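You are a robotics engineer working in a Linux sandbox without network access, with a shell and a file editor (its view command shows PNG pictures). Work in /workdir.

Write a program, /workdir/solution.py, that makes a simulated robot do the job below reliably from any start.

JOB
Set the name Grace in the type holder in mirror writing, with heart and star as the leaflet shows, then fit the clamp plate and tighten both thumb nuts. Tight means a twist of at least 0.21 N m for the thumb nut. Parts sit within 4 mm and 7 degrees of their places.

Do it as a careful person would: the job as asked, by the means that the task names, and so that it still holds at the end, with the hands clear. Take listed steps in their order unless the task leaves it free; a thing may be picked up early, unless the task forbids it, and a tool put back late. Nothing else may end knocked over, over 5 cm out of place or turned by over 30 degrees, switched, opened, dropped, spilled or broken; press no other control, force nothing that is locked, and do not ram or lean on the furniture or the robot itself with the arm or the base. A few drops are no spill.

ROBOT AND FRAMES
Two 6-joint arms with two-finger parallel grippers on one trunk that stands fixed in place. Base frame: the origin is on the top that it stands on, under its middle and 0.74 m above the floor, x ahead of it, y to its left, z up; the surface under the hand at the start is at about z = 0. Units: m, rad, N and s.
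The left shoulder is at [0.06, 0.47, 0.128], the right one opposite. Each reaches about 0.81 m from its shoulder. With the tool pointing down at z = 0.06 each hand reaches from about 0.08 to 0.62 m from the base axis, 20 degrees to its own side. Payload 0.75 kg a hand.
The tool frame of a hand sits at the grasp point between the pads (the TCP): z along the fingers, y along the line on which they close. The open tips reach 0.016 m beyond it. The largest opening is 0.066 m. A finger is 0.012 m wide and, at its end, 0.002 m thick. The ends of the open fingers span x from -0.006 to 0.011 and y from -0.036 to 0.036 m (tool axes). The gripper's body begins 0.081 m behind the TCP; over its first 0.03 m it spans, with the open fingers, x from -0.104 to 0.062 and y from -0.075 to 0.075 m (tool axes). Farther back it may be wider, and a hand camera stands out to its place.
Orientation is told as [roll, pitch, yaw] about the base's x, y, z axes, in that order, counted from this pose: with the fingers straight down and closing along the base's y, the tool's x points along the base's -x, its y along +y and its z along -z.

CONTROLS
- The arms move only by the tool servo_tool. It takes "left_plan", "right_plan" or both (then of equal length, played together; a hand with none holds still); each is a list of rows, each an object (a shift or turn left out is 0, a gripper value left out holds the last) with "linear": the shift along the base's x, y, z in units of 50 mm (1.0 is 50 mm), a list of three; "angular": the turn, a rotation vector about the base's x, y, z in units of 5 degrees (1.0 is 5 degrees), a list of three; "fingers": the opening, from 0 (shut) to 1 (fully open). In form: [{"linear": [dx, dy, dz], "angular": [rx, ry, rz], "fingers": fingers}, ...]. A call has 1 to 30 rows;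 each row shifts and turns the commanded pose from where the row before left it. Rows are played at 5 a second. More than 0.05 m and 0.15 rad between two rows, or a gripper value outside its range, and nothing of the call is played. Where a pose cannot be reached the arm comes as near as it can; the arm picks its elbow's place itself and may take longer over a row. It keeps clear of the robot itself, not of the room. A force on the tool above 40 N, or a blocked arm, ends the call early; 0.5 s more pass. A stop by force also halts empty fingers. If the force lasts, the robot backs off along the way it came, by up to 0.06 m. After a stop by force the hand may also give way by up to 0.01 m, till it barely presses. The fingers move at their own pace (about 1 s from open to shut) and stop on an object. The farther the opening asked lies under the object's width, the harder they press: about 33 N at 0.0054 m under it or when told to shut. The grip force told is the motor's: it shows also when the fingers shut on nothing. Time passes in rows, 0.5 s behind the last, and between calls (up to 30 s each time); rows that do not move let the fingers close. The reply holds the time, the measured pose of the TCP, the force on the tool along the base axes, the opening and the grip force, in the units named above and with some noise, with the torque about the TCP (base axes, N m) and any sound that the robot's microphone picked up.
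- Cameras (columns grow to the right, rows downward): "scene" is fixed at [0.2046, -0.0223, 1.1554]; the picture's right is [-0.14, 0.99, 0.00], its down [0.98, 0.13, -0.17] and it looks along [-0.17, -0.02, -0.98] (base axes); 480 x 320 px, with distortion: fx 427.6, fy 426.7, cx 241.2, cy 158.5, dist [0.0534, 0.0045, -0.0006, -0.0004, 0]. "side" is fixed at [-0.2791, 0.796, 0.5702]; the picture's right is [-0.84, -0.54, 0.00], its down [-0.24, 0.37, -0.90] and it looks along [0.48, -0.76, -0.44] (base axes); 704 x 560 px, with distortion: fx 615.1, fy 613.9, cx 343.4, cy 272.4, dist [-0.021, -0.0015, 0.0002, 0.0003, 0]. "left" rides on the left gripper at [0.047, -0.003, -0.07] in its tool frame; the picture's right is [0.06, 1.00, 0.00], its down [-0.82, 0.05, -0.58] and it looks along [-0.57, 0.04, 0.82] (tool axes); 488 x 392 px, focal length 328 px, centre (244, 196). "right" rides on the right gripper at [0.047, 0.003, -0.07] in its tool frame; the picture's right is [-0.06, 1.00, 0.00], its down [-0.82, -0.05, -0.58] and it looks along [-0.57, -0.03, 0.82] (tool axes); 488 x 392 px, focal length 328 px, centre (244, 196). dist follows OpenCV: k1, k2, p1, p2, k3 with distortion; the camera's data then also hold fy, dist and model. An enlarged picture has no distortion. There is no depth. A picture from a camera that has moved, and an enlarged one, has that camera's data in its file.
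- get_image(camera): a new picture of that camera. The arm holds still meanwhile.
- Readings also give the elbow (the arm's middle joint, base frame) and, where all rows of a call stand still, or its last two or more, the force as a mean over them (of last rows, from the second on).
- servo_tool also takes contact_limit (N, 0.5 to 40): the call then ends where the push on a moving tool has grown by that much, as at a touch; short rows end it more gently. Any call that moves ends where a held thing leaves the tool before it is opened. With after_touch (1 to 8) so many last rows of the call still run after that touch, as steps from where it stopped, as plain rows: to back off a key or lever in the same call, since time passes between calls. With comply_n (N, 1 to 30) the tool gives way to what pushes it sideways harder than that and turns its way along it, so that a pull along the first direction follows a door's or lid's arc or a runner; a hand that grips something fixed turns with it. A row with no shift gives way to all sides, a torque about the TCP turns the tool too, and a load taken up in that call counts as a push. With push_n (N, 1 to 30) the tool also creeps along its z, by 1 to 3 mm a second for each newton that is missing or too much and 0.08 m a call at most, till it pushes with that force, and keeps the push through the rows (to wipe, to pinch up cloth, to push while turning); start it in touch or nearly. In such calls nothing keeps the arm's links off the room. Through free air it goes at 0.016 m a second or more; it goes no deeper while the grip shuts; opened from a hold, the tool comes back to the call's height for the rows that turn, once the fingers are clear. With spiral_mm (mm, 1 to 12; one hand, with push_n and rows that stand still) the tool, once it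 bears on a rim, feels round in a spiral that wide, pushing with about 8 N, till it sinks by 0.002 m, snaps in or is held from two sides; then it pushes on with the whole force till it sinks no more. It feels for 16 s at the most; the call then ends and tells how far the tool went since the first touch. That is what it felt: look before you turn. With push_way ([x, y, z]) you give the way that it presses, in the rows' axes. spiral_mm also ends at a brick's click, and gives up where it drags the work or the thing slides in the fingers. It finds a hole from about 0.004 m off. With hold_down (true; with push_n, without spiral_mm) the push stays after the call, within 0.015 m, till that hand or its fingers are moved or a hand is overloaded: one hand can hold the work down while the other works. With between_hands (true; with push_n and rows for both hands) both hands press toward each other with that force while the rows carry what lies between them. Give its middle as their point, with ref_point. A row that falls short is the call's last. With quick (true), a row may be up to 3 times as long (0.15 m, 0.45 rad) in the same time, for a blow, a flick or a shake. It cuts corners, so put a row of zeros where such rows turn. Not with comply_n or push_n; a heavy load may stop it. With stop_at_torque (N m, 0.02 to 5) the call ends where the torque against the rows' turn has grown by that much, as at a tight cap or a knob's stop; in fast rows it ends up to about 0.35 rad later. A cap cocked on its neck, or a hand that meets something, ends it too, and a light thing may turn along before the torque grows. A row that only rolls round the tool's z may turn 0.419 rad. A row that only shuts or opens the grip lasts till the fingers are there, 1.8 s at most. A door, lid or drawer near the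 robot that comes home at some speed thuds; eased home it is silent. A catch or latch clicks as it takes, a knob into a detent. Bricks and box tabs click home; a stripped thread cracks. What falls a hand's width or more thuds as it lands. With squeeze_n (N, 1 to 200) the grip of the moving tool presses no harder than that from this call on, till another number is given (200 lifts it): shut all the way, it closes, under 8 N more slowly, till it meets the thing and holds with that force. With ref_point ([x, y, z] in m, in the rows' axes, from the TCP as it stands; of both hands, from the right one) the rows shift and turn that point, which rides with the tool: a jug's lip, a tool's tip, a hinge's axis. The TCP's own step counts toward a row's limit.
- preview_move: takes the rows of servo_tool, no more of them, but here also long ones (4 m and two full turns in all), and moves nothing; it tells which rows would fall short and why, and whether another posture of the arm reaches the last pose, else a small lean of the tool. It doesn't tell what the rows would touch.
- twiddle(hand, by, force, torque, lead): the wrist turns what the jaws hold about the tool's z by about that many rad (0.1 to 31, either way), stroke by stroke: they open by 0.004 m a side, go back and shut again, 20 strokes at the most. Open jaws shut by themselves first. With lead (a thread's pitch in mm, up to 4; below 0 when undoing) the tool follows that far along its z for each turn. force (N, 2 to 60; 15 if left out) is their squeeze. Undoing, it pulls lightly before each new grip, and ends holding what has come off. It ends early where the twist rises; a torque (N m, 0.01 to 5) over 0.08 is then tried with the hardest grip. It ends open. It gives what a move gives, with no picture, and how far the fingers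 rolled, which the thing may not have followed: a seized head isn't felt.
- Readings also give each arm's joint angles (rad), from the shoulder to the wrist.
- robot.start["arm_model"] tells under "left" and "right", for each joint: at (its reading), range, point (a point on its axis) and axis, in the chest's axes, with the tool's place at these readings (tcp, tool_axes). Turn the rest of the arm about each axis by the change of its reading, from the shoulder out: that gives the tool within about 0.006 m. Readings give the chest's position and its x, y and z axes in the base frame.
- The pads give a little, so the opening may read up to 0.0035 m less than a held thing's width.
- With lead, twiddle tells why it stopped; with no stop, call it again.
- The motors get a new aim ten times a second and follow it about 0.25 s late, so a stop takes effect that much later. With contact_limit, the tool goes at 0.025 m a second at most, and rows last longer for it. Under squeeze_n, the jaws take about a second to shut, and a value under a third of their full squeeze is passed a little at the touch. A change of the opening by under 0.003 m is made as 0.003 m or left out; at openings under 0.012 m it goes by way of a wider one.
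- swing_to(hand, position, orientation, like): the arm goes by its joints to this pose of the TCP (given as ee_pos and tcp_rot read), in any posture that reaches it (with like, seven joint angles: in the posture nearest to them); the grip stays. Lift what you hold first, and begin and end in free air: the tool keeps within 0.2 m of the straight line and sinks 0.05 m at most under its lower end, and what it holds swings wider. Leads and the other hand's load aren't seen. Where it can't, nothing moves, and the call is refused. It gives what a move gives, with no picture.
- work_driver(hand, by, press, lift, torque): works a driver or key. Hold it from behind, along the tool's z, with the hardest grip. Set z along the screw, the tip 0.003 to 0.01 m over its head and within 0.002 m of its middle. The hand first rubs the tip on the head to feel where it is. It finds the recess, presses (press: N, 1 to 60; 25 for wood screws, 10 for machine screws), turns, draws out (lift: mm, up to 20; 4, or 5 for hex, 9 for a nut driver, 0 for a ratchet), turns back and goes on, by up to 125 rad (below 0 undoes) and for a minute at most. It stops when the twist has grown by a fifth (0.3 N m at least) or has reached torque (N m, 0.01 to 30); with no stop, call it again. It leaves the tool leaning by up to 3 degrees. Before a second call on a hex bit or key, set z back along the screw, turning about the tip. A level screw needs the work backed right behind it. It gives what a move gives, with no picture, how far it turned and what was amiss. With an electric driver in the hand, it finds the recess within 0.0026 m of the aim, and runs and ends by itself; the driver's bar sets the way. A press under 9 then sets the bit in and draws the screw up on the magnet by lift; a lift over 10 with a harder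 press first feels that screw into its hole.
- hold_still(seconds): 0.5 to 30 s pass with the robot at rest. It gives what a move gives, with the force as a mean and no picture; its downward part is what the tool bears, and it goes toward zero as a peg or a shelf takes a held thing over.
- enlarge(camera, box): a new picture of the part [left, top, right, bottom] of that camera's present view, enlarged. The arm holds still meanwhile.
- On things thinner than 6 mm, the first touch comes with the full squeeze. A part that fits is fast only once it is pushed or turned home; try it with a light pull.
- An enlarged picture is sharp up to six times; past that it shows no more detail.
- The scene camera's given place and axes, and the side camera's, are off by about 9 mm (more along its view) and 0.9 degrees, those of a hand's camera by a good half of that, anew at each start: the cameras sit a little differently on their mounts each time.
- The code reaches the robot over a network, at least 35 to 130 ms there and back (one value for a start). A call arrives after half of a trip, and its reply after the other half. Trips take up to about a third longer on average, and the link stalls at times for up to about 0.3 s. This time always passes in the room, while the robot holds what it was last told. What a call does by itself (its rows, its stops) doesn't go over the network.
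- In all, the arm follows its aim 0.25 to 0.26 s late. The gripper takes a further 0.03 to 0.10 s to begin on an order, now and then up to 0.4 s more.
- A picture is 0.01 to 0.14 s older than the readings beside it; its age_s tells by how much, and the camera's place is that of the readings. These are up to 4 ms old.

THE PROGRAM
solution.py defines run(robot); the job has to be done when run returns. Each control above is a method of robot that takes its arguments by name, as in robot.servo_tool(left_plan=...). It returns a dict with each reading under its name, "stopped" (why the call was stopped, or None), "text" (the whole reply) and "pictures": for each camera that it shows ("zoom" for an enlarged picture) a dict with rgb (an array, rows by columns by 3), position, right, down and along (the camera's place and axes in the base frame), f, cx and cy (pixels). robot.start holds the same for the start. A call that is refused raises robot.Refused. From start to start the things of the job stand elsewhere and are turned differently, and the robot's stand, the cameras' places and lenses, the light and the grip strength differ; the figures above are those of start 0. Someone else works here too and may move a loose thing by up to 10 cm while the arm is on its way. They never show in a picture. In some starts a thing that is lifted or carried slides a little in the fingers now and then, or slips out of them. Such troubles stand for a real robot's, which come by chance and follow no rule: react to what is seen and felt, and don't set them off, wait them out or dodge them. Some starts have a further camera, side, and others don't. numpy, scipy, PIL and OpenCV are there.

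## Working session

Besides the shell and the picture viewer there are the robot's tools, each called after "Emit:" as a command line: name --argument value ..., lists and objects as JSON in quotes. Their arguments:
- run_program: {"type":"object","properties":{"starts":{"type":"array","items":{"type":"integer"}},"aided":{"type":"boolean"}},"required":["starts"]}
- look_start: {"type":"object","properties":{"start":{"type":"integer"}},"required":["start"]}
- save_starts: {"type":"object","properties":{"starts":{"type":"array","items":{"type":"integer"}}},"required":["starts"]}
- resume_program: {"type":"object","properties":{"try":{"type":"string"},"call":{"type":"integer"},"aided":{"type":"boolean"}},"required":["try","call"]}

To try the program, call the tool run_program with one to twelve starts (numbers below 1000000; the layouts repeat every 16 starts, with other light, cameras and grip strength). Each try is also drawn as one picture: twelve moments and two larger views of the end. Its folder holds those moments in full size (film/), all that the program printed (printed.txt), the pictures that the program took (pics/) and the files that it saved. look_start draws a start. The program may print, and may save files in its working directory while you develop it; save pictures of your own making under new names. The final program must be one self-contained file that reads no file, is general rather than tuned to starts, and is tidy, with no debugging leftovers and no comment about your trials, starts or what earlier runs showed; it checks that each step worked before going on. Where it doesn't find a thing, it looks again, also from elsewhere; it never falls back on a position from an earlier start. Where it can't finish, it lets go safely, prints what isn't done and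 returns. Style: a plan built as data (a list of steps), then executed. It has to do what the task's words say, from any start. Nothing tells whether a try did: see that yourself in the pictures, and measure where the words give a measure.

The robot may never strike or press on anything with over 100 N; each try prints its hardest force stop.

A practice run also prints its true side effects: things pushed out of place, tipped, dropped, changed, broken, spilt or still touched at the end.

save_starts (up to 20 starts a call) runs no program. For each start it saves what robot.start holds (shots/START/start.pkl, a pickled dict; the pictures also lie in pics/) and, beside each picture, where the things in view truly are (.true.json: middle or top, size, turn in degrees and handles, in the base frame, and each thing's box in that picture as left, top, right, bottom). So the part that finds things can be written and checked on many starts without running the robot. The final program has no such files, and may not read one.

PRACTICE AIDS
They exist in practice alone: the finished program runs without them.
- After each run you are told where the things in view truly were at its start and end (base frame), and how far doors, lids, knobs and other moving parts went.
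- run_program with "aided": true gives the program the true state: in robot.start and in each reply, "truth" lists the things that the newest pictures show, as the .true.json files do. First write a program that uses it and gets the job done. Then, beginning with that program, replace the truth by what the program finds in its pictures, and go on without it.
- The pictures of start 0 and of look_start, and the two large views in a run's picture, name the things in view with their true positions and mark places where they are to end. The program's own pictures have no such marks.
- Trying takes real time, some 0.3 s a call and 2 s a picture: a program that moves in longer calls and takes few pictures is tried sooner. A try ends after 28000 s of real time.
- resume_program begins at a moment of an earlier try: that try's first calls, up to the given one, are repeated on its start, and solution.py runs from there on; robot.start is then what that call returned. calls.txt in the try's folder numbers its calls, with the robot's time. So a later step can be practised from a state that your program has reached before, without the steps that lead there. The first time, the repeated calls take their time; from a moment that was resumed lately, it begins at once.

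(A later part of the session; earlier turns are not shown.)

View /workdir/tmp/a.png

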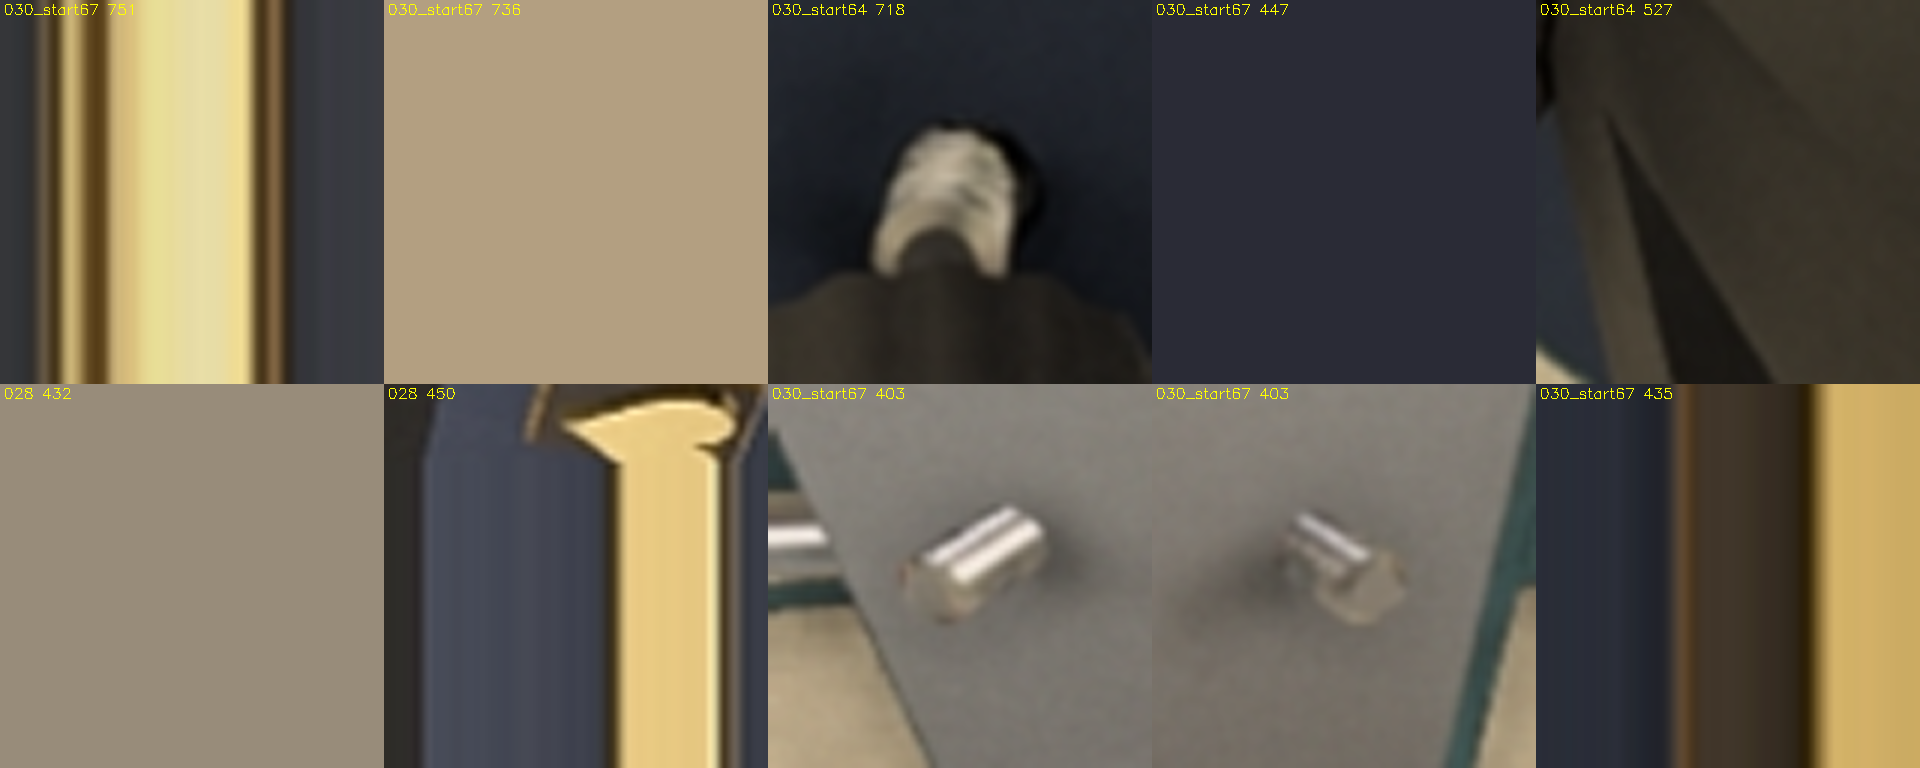

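```bash
cd /workdir && wc -l src/*.py && cat src/10_geometry.py src/20_shapes.py
```

```text
   80 src/10_geometry.py
   86 src/20_shapes.py
  167 src/30_vision.py
  110 src/40_parts.py
   77 src/50_map.py
  204 src/60_arm.py
  139 src/70_survey.py
  484 src/80_job.py
 1347 total
import math
from collections import namedtuple
from contextlib import suppress

import cv2
import numpy as np
from scipy.linalg import block_diag
from scipy.spatial.transform import Rotation

MM = 1e-3
DEG = math.pi / 180
X, Y, Z = np.eye(3)


# ------------------------------------------------------------------ poses (4 x 4 matrices)

def frame(turn=np.eye(3), place=(0, 0, 0)):
    pose = np.eye(4)
    pose[:3, :3], pose[:3, 3] = turn, place
    return pose


def shift(x=0.0, y=0.0, z=0.0):
    return frame(place=(x, y, z))


def spin(axis, angle):
    return frame(Rotation.from_rotvec(np.multiply(axis, angle)).as_matrix())


def level(place, yaw):
    """The pose of something that stands upright."""
    return shift(*place) @ spin(Z, yaw)


def twist(step):
    """The pose made of a shift and a rotation vector."""
    return frame(Rotation.from_rotvec(step[3:]).as_matrix(), step[:3])


def untwist(pose):
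    return np.r_[pose[:3, 3], Rotation.from_matrix(pose[:3, :3]).as_rotvec()]


def invert(pose):
    return frame(pose[:3, :3].T, -pose[:3, :3].T @ pose[:3, 3])


def apply(pose, points):
    return np.asarray(points) @ pose[:3, :3].T + pose[:3, 3]


def gap(start, end):
    """Shift and rotation vector from one pose to another, along the outer axes."""
    return np.r_[end[:3, 3] - start[:3, 3], Rotation.from_matrix(end[:3, :3] @ start[:3, :3].T).as_rotvec()]


def moved(pose, step):
    """The pose after a shift and a turn along the outer axes."""
    return frame(Rotation.from_rotvec(step[3:]).as_matrix() @ pose[:3, :3], pose[:3, 3] + step[:3])


def squared(axes):
    """The rotation matrix nearest to these three axes."""
    u, _, v = np.linalg.svd(np.transpose(axes))
    return u @ v


def yaw_of(pose):
    return math.atan2(pose[1, 0], pose[0, 0])


def unit(vectors):
    return vectors / (np.linalg.norm(vectors, axis=-1, keepdims=True) + 1e-12)


def spread(xyz, rpy):
    """The covariance of a pose, from standard deviations in millimetres and degrees."""
    return np.diag(np.r_[np.multiply(xyz, MM) * np.ones(3), np.multiply(rpy, DEG) * np.ones(3)] ** 2)


# ------------------------------------------------------------------ edge models

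# An edge is a row of sample points. Each holds its place, the normals of the two faces that meet there, the mix
# of colours that rises across it toward the second normal (zero: any change), and whether it shows only as outline.
ANY, DARK, BRIGHT = np.zeros(3), np.ones(3) / 1.7, -np.ones(3) / 1.7
BRASS, GLYPH, INLAY = np.array([(-0.4, -0.4, 0.8), (0, 0, -1), (0.8, 0.6, 0)])


def edge(start, end, first, second, tone, outline, pitch):
    count = max(1, round(math.dist(start, end) / pitch))
    places = np.linspace(start, end, 2 * count + 1)[1::2]
    return np.c_[places, np.tile(np.r_[first, second, tone, outline], (count, 1))]


def sides_of(polygon):
    """Ends and outward normal of each side of a counter-clockwise polygon."""
    for a, b in zip(polygon, np.roll(polygon, -1, axis=0)):
        yield a, b, unit(np.array([b[1] - a[1], a[0] - b[0], 0]))


def rim(polygon, z, tone, pitch, outline=False, face=Z):
    return np.vstack([edge((*a, z), (*b, z), face, out, tone, outline, pitch) for a, b, out in sides_of(polygon)])


def uprights(polygon, low, high, tone, pitch):
    sides = list(sides_of(polygon))
    return np.vstack([edge((*a, low), (*a, high), before[2], out, tone, True, pitch)
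                      for before, (a, _, out) in zip(np.roll(np.array(sides, object), 1, axis=0), sides)])


def prism(polygon, low, high, tone, pitch):
    """The outline of an upright prism."""
    return np.vstack([rim(polygon, high, tone, pitch, True), rim(polygon, low, tone, pitch, True, -Z),
                      uprights(polygon, low, high, tone, pitch)])


def oblong(length, width):
    return np.array([(-1, -1), (1, -1), (1, 1), (-1, 1)]) * (length / 2, width / 2)


def ring(radius, x=0.0, corners=24):
    angles = np.arange(corners) * 2 * math.pi / corners
    return np.c_[x + radius * np.cos(angles), radius * np.sin(angles)]


def block(length, width, low, high, x=0.0, y=0.0):
    return np.array([(x - length / 2, y - width / 2, low), (x + length / 2, y + width / 2, high)])


def walls(outer, inner, low, high):
    """Four blocks round an oblong opening."""
    end, side = (outer[0] - inner[0]) / 2, (outer[1] - inner[1]) / 2
    return ([block(end, outer[1], low, high, x=s * (inner[0] + end) / 2) for s in (-1, 1)]
            + [block(outer[0], side, low, high, y=s * (inner[1] + side) / 2) for s in (-1, 1)])


def screened(points, eye, blocks):
    """Which points lie behind one of the blocks, seen from the eye."""
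    if not len(blocks):
        return np.zeros(len(points), bool)
    ray = eye - points
    ray = np.where(abs(ray) < 1e-9, 1e-9, ray)[:, None]
    low, high = (blocks[:, 0] + 0.15 * MM - points[:, None]) / ray, (blocks[:, 1] - 0.15 * MM - points[:, None]) / ray
    enter, leave = np.minimum(low, high).max(2), np.maximum(low, high).min(2)
    return ((enter < leave) & (leave > 0) & (enter < 1)).any(1)


class Shape:
    """A thing's edges and solid blocks in its own frame; `top` is the level at which it is searched for."""

    def __init__(self, edges, blocks=(), top=0.0, grain=MM):
        table = np.vstack(edges)
        self.points, self.first, self.second, self.tone = (table[:, i:i + 3] for i in (0, 3, 6, 9))
        self.outline = table[:, 12] > 0
        self.ways = unit(np.cross(self.first, self.second))
        self.blocks, self.top, self.grain = np.array(blocks), top, grain
        self.radius = np.linalg.norm(self.points[:, :2], axis=1).max()

    def visible(self, eye):
        """The indices of the edge points that show from the eye."""
        ray = eye - self.points
        one, two = (self.first * ray).sum(1) > 0, (self.second * ray).sum(1) > 0
        index = np.flatnonzero(np.where(self.outline, one != two, one | two))
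        return index[~screened(self.points[index], eye, self.blocks)]
```

```bash
cd /workdir && cat src/80_job.py
```

```text
# ------------------------------------------------------------------ handling things

ROW = ["star", "E", "C", "A", "R", "G", "heart"]
STUDS = {"far nut": -STUD_OFFSET, "near nut": STUD_OFFSET}
SHAPES = {**TYPES, "holder": HOLDER, "plate": PLATE, **dict.fromkeys(STUDS, NUT)}
HALF_TURN = spin(Z, math.pi)
TRAVEL_LEVEL, FIRM_TOUCH = 58 * MM, 13

# How a thing is taken: its width and height, the fingers' opening, the height of their tips, the place of its middle
# along the tool's x, and the turns about its own z at which it is the same to the fingers.
Grip = namedtuple("Grip", "width height opening tips ahead turns")
GRIPS = {
    **dict.fromkeys(TYPES, Grip(TYPE_BODY, TYPE_HEIGHT, 40 * MM, 11.5 * MM, MM, [np.eye(4), HALF_TURN])),
    **dict.fromkeys(STUDS, Grip(2 * NUT_RADIUS, NUT_HEIGHT, 44 * MM, 3 * MM, 0.5 * MM,
                                [spin(Z, k * 20 * DEG) for k in range(18)])),
    "plate": Grip(PLATE_SIZE[1], PLATE_HEIGHT, 54 * MM, 0.5 * MM, 2 * MM, [np.eye(4), HALF_TURN]),
}

# Where the table is looked at from: a camera, and the bearing of the arms, counted toward the middle.
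OUTLOOKS = [("scene", -45), ("scene", -80), ("right", 20), ("right", 60), ("right", 100), ("left", 50), ("left", 90)]


def grasp_of(name, lean=0.0):
    """The tool's pose in the frame of a thing that it takes, leaning about the line on which the fingers close."""
    grip = GRIPS[name]
    middle = shift(z=(grip.tips + grip.height) / 2)
    upright = DOWN @ shift(x=-grip.ahead, z=-FINGER_TIP - grip.tips)
    return shift(13 * MM * lean, 0, 4 * MM * abs(lean)) @ middle @ spin(Y, lean) @ invert(middle) @ upright


def within(miss, xyz, rpy):
    return (abs(miss) <= np.sqrt(np.diag(spread(xyz, rpy)))).all()


class Hands:
    """Finds, takes, carries and puts down things. `known` are those whose place on the map is believed,
    `placed` those that are in the holder."""

    def __init__(self, robot):
        self.robot, self.world = robot, Map()
        self.arms = self.left, self.right = [Arm(robot, self.world, side) for side in ("left", "right")]
        self.world.enter(("scene", "mount"), spread(12, 0.9))
        self.known, self.placed, self.room = set(), [], 0.0

    # -------------------------------------------------------------- seeing

    def survey(self, *names):
        """Look over the table, from one place after another, till these things are known."""
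        for camera, bearing in OUTLOOKS:
            if self.known.issuperset(names):
                return
            for arm in self.arms:
                self.park(arm, bearing * DEG, 0.2)
            if camera == "scene":
                view = View(self.robot.get_image(camera=camera)["pictures"][camera])
                sight = Sight(view, camera, view.told, {"mount": np.eye(6)}, np.eye(4))
            else:
                sight = getattr(self, camera).look()
            pose = self.world.camera(sight)
            self.take_in(Chart(enlargements(self.robot, camera, sight.view, pose), pose), sight)
        if not self.known.issuperset(names):
            raise Trouble("cannot find " + ", ".join(sorted(set(names) - self.known)))

    def take_in(self, chart, sight):
        """Enter in the map what the chart shows of the things that are not known."""
        poses = self.world.poses
        nuts = [nut for nut in chart.nuts()
                if all(math.dist(nut[:3, 3], poses[name][:3, 3]) > 25 * MM for name in self.known & set(STUDS))]
        found = {**chart.types(), **dict(zip(["holder"], chart.holders())), **dict(zip(["plate"], chart.plates())),
                 **dict(zip([name for name in STUDS if name not in self.known], nuts))}
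        if sight.sensor == "scene":
            found["spot"], self.room = chart.free_spot([arm.shoulder for arm in self.arms])
            self.known.discard("spot")
        for name in sorted(set(found) - self.known):
            doubt = spread((0, 0, 5), (14, 3, 0)) if name == "plate" else spread((0, 0, 0.3), (0.1, 0.1, 0))
            self.world.sighted(name, sight, found[name], doubt)
            self.known.add(name)

    def screens(self, arm, sight, name):
        """The things that may hide part of the named one."""
        eye = invert(self.world.camera(sight))
        others = {other: eye @ self.world.poses[other] for other in ["holder"] + self.placed}
        if arm.load:
            others[arm.load] = invert(arm.mount) @ arm.hold
        return [(SHAPES[other], pose) for other, pose in others.items() if other != name]

    def see(self, arm, sight, name):
        """Find the thing in this picture and enter that in the map. Tells whether it was there."""
        guess, doubt, _ = self.world.expect(name, sight)
        screens = self.screens(arm, sight, name)
        found = locate(SHAPES[name], sight.view, guess, doubt, screens)
        if found.share < 0.55 or found.count < 20:
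            return False
        if name in TYPES and doubt[0, 0] + doubt[1, 1] > (4 * MM) ** 2:
            if any(fit(other, sight.view, guess, doubt, screens, start=found.pose).share > found.share + 0.04
                   for other in TYPES.values()):
                return False
        self.world.learn(name, sight, found)
        return True

    def see_load(self, arm, sight):
        """Find how the load sits between the fingers. Tells whether it is there."""
        guess, best = invert(arm.mount) @ arm.hold, None
        for slack in (0.4, 2.5):
            doubt = spread(np.multiply((1, 0.5, 1), slack), (1, 2 * slack + 1, 1))
            found = locate(SHAPES[arm.load], sight.view, guess, doubt, self.screens(arm, sight, arm.load))
            best = found if best is None or found.share > best.share + 0.05 else best
            if best.share > 0.8:
                break
        if best.share > 0.55:
            arm.hold = arm.mount @ best.pose
        return best.share > 0.55

    def watch(self, arm, marks):
        """Take a picture and find the load and the marks in it. At least one of the marks has to show."""
        sight = arm.look()
        if arm.load and not self.see_load(arm, sight):
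            raise Trouble(f"{arm.load} is not seen in the hand")
        for slack in (0, 3):
            self.world.loosen((arm.side, "local"), spread(slack, slack / 6))
            if any([self.see(arm, sight, name) for name in marks]) or not marks:
                return
        if marks[0] not in self.placed:
            self.known.discard(marks[0])
        raise Trouble(f"{marks[0]} is not where it was")

    # -------------------------------------------------------------- moving

    def route(self, arm, pose):
        """The way to a pose of the tool: up, inward, round the shoulder, outward and down."""
        hanging = abs(arm.hold[2, 3]) + 0.1 * SHAPES[arm.load].radius if arm.load else FINGER_TIP
        start, end = (arm.polar(shift(z=max(0, TRAVEL_LEVEL + hanging - at[2, 3])) @ at) for at in (arm.pose, pose))
        trunk = arm.polar(np.eye(4))[1]
        crossing = (start[1] - trunk) * (end[1] - trunk) < 0
        between = []
        if crossing or abs(end[1] - start[1]) > 25 * DEG:
            radius = np.clip(min(start[0], end[0]), 0.2, 0.27 if crossing else REACH)
            between = [np.r_[radius, at[1], max(start[2], end[2]), at[3:]] for at in (start, end)]
        return [arm.from_polar(polar) for polar in (start, *between, end)] + [pose]

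    def travel(self, arm, pose, opening=None):
        arm.move(*self.route(arm, pose), opening=opening)

    def park(self, arm, bearing=50 * DEG, height=0.12):
        """Draw the hand in to its shoulder, at a bearing that is counted toward the middle."""
        inward = -np.sign(arm.shoulder[1])
        pose = arm.from_polar(np.array([0.21, inward * bearing, height, 0, 0, 0]))
        if math.dist(pose[:3, 3], arm.pose[:3, 3]) > 20 * MM:
            self.travel(arm, pose)

    def go(self, arm, anchor, goal, marks, **options):
        """Move the load, or the empty tool, to a pose in the anchor's frame, and look. Gives the miss."""
        arm.move(self.world.poses[anchor] @ goal @ invert(arm.hold), **{"pace": SLOW, **options})
        self.watch(arm, marks)
        return gap(goal, invert(self.world.poses[anchor]) @ arm.pose @ arm.hold)

    def steer(self, arm, anchor, goal, marks, xyz, rpy):
        """Go there and correct, till the miss is within so many millimetres and degrees or hardly more."""
        sag = arm.sag
        for tries in range(7):
            miss = self.go(arm, anchor, goal, marks)
            if within(miss / (1 + 0.25 * tries), xyz, rpy):
                return
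            if np.linalg.norm(miss[:3]) > 2.5 * MM and (arm.force > FIRM_TOUCH or tries > 3):
                break
        arm.sag = sag
        raise Trouble(f"the {arm.side} hand does not come to rest over {anchor}")

    def easiest(self, arm, poses):
        """The index of the tool pose, among those in reach, that is easiest on the wrist; None without any."""
        easy = -np.sign(arm.shoulder[1]) * 45 * DEG * (arm.polar(poses[0])[0] > 0.24)
        for index in sorted(range(len(poses)), key=lambda index: abs(arm.polar(poses[index])[5] - easy))[:9]:
            if arm.reaches(*self.route(arm, poses[index])):
                return index
        return None

    # -------------------------------------------------------------- taking and putting down

    def approach(self, arm, name, grasp, marks):
        """Bring the open fingers round a thing, with the tool at `grasp` in its frame."""
        world, grip = self.world, GRIPS[name]
        clear = grip.height - grip.tips + 5 * MM
        looks = [(20 * MM, 110 * MM)] * (arm.doubt(name, world.poses[name] @ grasp) > 8 * MM) + [(0, 45 * MM)]
        for back, height in looks:
            self.travel(arm, world.poses[name] @ grasp @ shift(back, 0, -clear - height), grip.opening)
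            self.watch(arm, marks)
        uphill = world.poses[name][2, 1]
        grasp = shift(0, 5 * MM * uphill, 2.5 * MM * abs(uphill)) @ grasp
        self.steer(arm, name, grasp @ shift(z=-clear), marks, (2, 2, 3), 2)
        self.steer(arm, name, grasp, marks, 1.2, 1.5)

    def close_on(self, arm, name):
        """Shut the fingers. Tells whether they stopped at the thing's width; if not, they open again."""
        arm.grip(0)
        held = -4.5 * MM < arm.opening - GRIPS[name].width < 1.5 * MM
        if not held:
            arm.grip(GRIPS[name].opening)
        return held

    def pick(self, arm, name, turns, leans):
        """Take a thing in one of these ways. Tells whether any of them was in reach."""
        for lean in leans:
            grasps = [turn @ grasp_of(name, lean * DEG) for turn in turns]
            index = self.easiest(arm, [self.world.poses[name] @ grasp for grasp in grasps])
            if index is not None:
                break
        else:
            return False
        self.approach(arm, name, grasps[index], [name])
        hold = invert(arm.pose) @ self.world.poses[name]
        if not self.close_on(arm, name):
            raise Trouble(f"the fingers did not close on {name}")
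        arm.load, arm.hold = name, shift(y=-hold[1, 3]) @ hold
        arm.move(shift(z=10 * MM) @ arm.pose, pace=SLOW)
        self.watch(arm, [])
        return True

    def release(self, arm, pose, doubt):
        """Let go of the load, which is then expected at this pose, and lift the hand."""
        name = arm.load
        arm.grip(GRIPS[name].width + 11 * MM)
        arm.load, arm.hold = None, np.eye(4)
        self.world.put(name, pose, doubt)
        arm.move(shift(z=30 * MM) @ arm.pose, pace=2 * SLOW)

    def put_down(self, arm):
        """Stand the load on the free spot, turned as it will be in the holder, and draw the hand back."""
        name = arm.load
        if self.room < SHAPES[name].radius + 12 * MM:
            raise Trouble(f"there is no room to put {name} down")
        spots = [self.world.poses["spot"] @ turn for turn in GRIPS[name].turns]
        spots = spots[:1] if name in TYPES and self.easiest(arm, [spots[0] @ invert(arm.hold)]) == 0 else spots
        spot = spots[self.easiest(arm, [spot @ invert(arm.hold) for spot in spots]) or 0]
        self.travel(arm, shift(z=12 * MM) @ spot @ invert(arm.hold))
        self.watch(arm, [])
        for depth in np.array([3, 7, 11]) * MM:
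            arm.move(shift(z=-depth) @ spot @ invert(arm.hold), pace=SLOW, touching=True)
            x, y, z = (arm.pose @ arm.hold)[:3, 3]
            if z > 2.5 * MM - depth:
                break
        self.release(arm, level((x, y, 0), yaw_of(spot)), spread((3, 3, 0.2), (0.1, 0.1, 3)))
        self.park(arm)

    def fetch(self, name):
        """Get a thing into the right hand, held as it is to be fitted. What that hand cannot take so
        goes to the free spot first."""
        turns = GRIPS[name].turns
        fitting = [HALF_TURN] if name in TYPES else turns, (0, -20, 20) if name == "plate" else (0,)
        if self.left.load:
            self.put_down(self.left)
        if self.right.load == name:
            return
        self.survey(name, "holder", "spot")
        self.park(self.left)
        if self.pick(self.right, name, *fitting):
            return
        self.park(self.right)
        for leans in ((0,), (20, -20)):
            for arm in self.arms:
                if self.pick(arm, name, turns, leans):
                    self.put_down(arm)
                    if self.pick(self.right, name, *fitting):
                        return
                    raise Trouble(f"{name} is out of reach where it was put")
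        self.known.discard(name)
        raise Trouble(f"{name} is out of reach")

    def recover(self):
        """After trouble: find out what the hands still hold, and lift them."""
        for arm in self.arms:
            if arm.load and arm.opening < GRIPS[arm.load].width - 5 * MM:
                self.known.discard(arm.load)
                arm.load, arm.hold = None, np.eye(4)
            if not arm.load:
                arm.grip(max(arm.opening, 40 * MM))
            arm.move(shift(z=np.clip(0.09 - arm.pose[2, 3], 0, 30 * MM)) @ arm.pose, pace=2 * SLOW)


# ------------------------------------------------------------------ the job

# Where a part is aimed at one try after another, in parts of its play.
NUDGES = [(0, 0), (0, 0), (1, 0), (-1, 0), (0, -1), (0, 1), (0, 0), (1, -1), (-1, 1), (-1, -1), (1, 1), (0, 0)]

# The fingertips' height over the holder while they turn a nut, one stroke, and the least turn that brings a nut down.
TURNING_LEVEL, STROKE, LEAST_TURN = 10.5 * MM, 160 * DEG, 3 * 360 * DEG
SNUG, TIGHT = 0.1, 0.31
# A nut is set on its stud with the hand turned by this much, so that the camera has the row in view.
ASKEW = 45 * DEG


class Job(Hands):
    def __init__(self, robot):
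        super().__init__(robot)
        self.turned = {}

    def prepare(self, _):
        for bearing in (-45, -70, -20):
            for arm in self.arms:
                self.park(arm, bearing * DEG, 0.2)
            if all([arm.calibrate() for arm in self.arms]):
                return
        raise Trouble("the hand cameras do not show the fingers")

    def in_holder(self, name):
        return invert(self.world.poses["holder"]) @ self.world.poses[name]

    def facing(self, goal):
        """The goal for the load, turned so that the camera is on the side of the handle."""
        arm = self.right
        return max((goal @ turn for turn in GRIPS[arm.load].turns), key=lambda pose: (pose @ invert(arm.hold))[0, 0])

    def hover(self, goal, marks):
        """Carry the load to a pose over the holder, and look."""
        self.survey("holder")
        self.travel(self.right, self.world.poses["holder"] @ goal @ invert(self.right.hold))
        self.watch(self.right, marks)

    def sinks(self, aim, marks, depth):
        """Lower the load by `depth` from a pose. Tells whether it went about half of that way or more."""
        miss = self.go(self.right, "holder", shift(z=-depth) @ aim, marks, pace=SLOW / 2, touching=True)
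        return miss[2] < 0.58 * depth

    def enter(self, entry, marks, play, depths):
        """Lower the load from the pose at which it meets its rim or stud to one depth after another."""
        arm = self.right
        for nudge in NUDGES:
            aim = shift(*np.multiply(nudge, play) * MM) @ entry
            self.steer(arm, "holder", shift(z=2 * MM) @ aim, marks, (*np.maximum(play, 0.6), 1.2), (1.5, 1.5, 0.8))
            if all(self.sinks(aim, marks, depth * MM) for depth in depths):
                return
        raise Trouble(f"{arm.load} does not go in")

    def check(self, name, goal, marks, xyz, rpy):
        """See that a part that was let go of sits where it should."""
        self.watch(self.right, marks)
        self.watch(self.right, [name])
        if not within(gap(goal, self.in_holder(name)), xyz, rpy):
            raise Trouble(f"{name} does not sit right")
        self.placed.append(name)

    def set_type(self, name):
        """Lower a type into the slot and slide it up to the one before it."""
        arm, end = self.right, -SLOT_SIZE[0] / 2
        if self.placed:
            end = self.in_holder(self.placed[-1])[0, 3] + TYPES[self.placed[-1]].width / 2
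        goal, marks = shift(end + TYPES[name].width / 2, 0, -SLOT_DEPTH), ["holder"] + self.placed[-2:]
        spare, play = (0.6 * MM, 0.5) if name == ROW[-1] else (3 * MM, 1.2)
        entry = shift(spare, 0, SLOT_DEPTH) @ goal
        self.fetch(name)
        self.hover(shift(7 * MM, 0, 26 * MM) @ entry, marks)
        self.steer(arm, "holder", shift(6 * MM, 0, 21 * MM) @ entry, marks, (2, 3, 4), 2)
        self.steer(arm, "holder", shift(4 * MM, 0, 7 * MM) @ entry, marks, 2, 2)
        self.enter(entry, marks, (play, 0.4), (4.7, 9))
        miss = self.go(arm, "holder", shift(-3 * MM, 1.5 * MM) @ goal, marks, pace=SLOW / 3, touching=True)
        pose = self.world.poses["holder"] @ shift(miss[0] - 3 * MM, miss[1] + 1.5 * MM) @ goal
        self.release(arm, pose, spread((0.7, 0.7, 1), 1.5))
        self.check(name, goal, marks, (2.5, 2, 3.5), 5)

    def measure_row(self, _):
        """See from the side how the types stand between the slot's ends and the studs."""
        self.world.loosen("holder", spread((1.5, 0, 0.5), 0))
        for x in (-15 * MM, 15 * MM):
            self.hover(shift(x, 0, 120 * MM) @ spin(Z, 90 * DEG) @ DOWN, self.placed + ["holder"])

    def fit_plate(self, name):
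        """Lower the plate over both studs and the types."""
        arm, marks = self.right, ROW[:5]
        self.fetch(name)
        goal = self.facing(np.eye(4))
        self.hover(shift(z=35 * MM) @ goal, marks)
        self.steer(arm, "holder", shift(z=STUD_HEIGHT + 6 * MM) @ goal, marks, 2, 1)
        self.enter(shift(z=STUD_HEIGHT) @ goal, marks, (0.7, 0.6), (3.4,))
        for y in np.array([1.5, 1, 0, 2, -1]) * MM:
            if self.go(arm, "holder", shift(0, y, 7 * MM) @ goal, marks, pace=SLOW / 2, touching=True)[2] < 3 * MM:
                break
        else:
            raise Trouble("the plate does not go over the types")
        self.go(arm, "holder", shift(0, MM, MM) @ goal, marks, pace=SLOW / 2, touching=True)
        self.release(arm, self.world.poses["holder"] @ goal, spread((0.7, 0.7, 1.5), 0.7))
        self.check(name, goal, marks, (2.5, 2.5, 3.8), 2.5)

    def start_nut(self, name, marks):
        """Set a nut on its stud and give it a first stroke."""
        arm = self.right
        self.fetch(name)
        entry = shift(STUDS[name], 0, STUD_HEIGHT) @ spin(Z, -ASKEW) @ self.facing(np.eye(4))
        self.hover(shift(45 * MM, 0, 25 * MM) @ entry, marks)
        self.steer(arm, "holder", shift(z=8 * MM) @ entry, marks, 2, 2)
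        self.enter(entry, marks, (0.6, 0.6), (3.4, 7.3))
        arm.load, arm.hold, self.turned[name] = None, np.eye(4), 0.0
        self.world.put(name, self.world.poses["holder"] @ shift(z=-7 * MM) @ entry, spread((0.5, 0.5, 3), 1))
        self.placed.append(name)
        self.stroke(name, SNUG, ASKEW)

    def stroke(self, name, torque, begun=0.0):
        """Turn the gripped nut, briskly while it runs free and in small steps once it bears, then open the fingers
        and turn them back. Tells whether the nut is down and has taken the torque."""
        arm, felt, bears = self.right, [0.0] * 8, False
        start = arm.aim[5] - begun
        arm.roll(8 * DEG)
        if arm.torque < SNUG:
            arm.roll(start + STROKE - arm.aim[5], stop_at_torque=SNUG)
        while arm.aim[5] < start + STROKE - DEG and not bears:
            arm.roll(np.clip((torque - arm.torque) / 0.02, 2, 8) * DEG)
            felt.append(arm.torque)
            bears = np.mean(felt[-3:]) >= torque or np.mean(felt[-8:]) >= 0.83 * torque
        cocked = bears and self.turned[name] < LEAST_TURN
        if cocked:
            arm.roll(start - arm.aim[5] - 40 * DEG)
        self.turned[name] += arm.aim[5] - start
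        arm.grip(GRIPS[name].width + 11 * MM)
        self.see(arm, arm.look(), "plate")
        arm.roll(start - arm.aim[5], quick=True)
        return bears and not cocked

    def turn_nut(self, name, torque):
        """Screw a nut down till it takes this torque."""
        arm, marks = self.right, ["plate"] + (ROW[:2] if STUDS[name] < 0 else ROW[-2:])
        axis = shift(STUDS[name], 0, TURNING_LEVEL + FINGER_TIP) @ HALF_TURN @ DOWN
        if name not in self.placed:
            self.start_nut(name, marks)
        else:
            self.hover(shift(40 * MM, 0, 40 * MM) @ axis, marks)
            self.steer(arm, "holder", shift(z=22 * MM) @ axis, marks, (2, 2, 3), 2)
        for _ in range(24):
            self.steer(arm, "holder", axis @ invert(arm.wrist), marks, (1, 1, 1.8), (1.2, 1.2, 5))
            if not self.close_on(arm, name):
                self.placed.remove(name)
                self.known.discard(name)
                raise Trouble(f"{name} is not on its stud")
            if self.stroke(name, torque):
                arm.move(shift(z=30 * MM) @ arm.pose, pace=2 * SLOW)
                return
        raise Trouble(f"{name} does not get tight")

    def screw_on(self, name):
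        self.turn_nut(name, SNUG)

    def tighten(self, name):
        self.turn_nut(name, TIGHT)

    def leave(self, _):
        """Put down whatever is held and draw the hands back."""
        for arm in self.arms:
            if arm.load:
                self.put_down(arm)
            self.park(arm, height=0.2)


TRIES = 5
PLAN = [
    ("find the hand cameras' places", Job.prepare, None),
    *((f"set the type {name}", Job.set_type, name) for name in ROW[:-1]),
    ("measure the gap that is left", Job.measure_row, None),
    (f"set the type {ROW[-1]}", Job.set_type, ROW[-1]),
    ("measure the row", Job.measure_row, None),
    ("fit the clamp plate", Job.fit_plate, "plate"),
    *((f"screw on the {name}", Job.screw_on, name) for name in STUDS),
    *((f"tighten the {name}", Job.tighten, name) for name in STUDS),
]


def attempt(job, words, action, name):
    """Do one step, and try again after trouble. Tells whether it was done."""
    for tries in range(TRIES):
        try:
            if tries:
                job.recover()
            action(job, name)
            return True
        except (Trouble, job.robot.Refused) as trouble:
            print(f"{words}: {trouble}")
    return False


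def run(robot):
    job, steps = Job(robot), list(PLAN)
    while steps and attempt(job, *steps[0]):
        steps.pop(0)
    if not attempt(job, "clear the hands", Job.leave, None):
        steps.append(("clear the hands",))
    print("Not done: " + "; ".join(step[0] for step in steps) if steps else "Done.")
```

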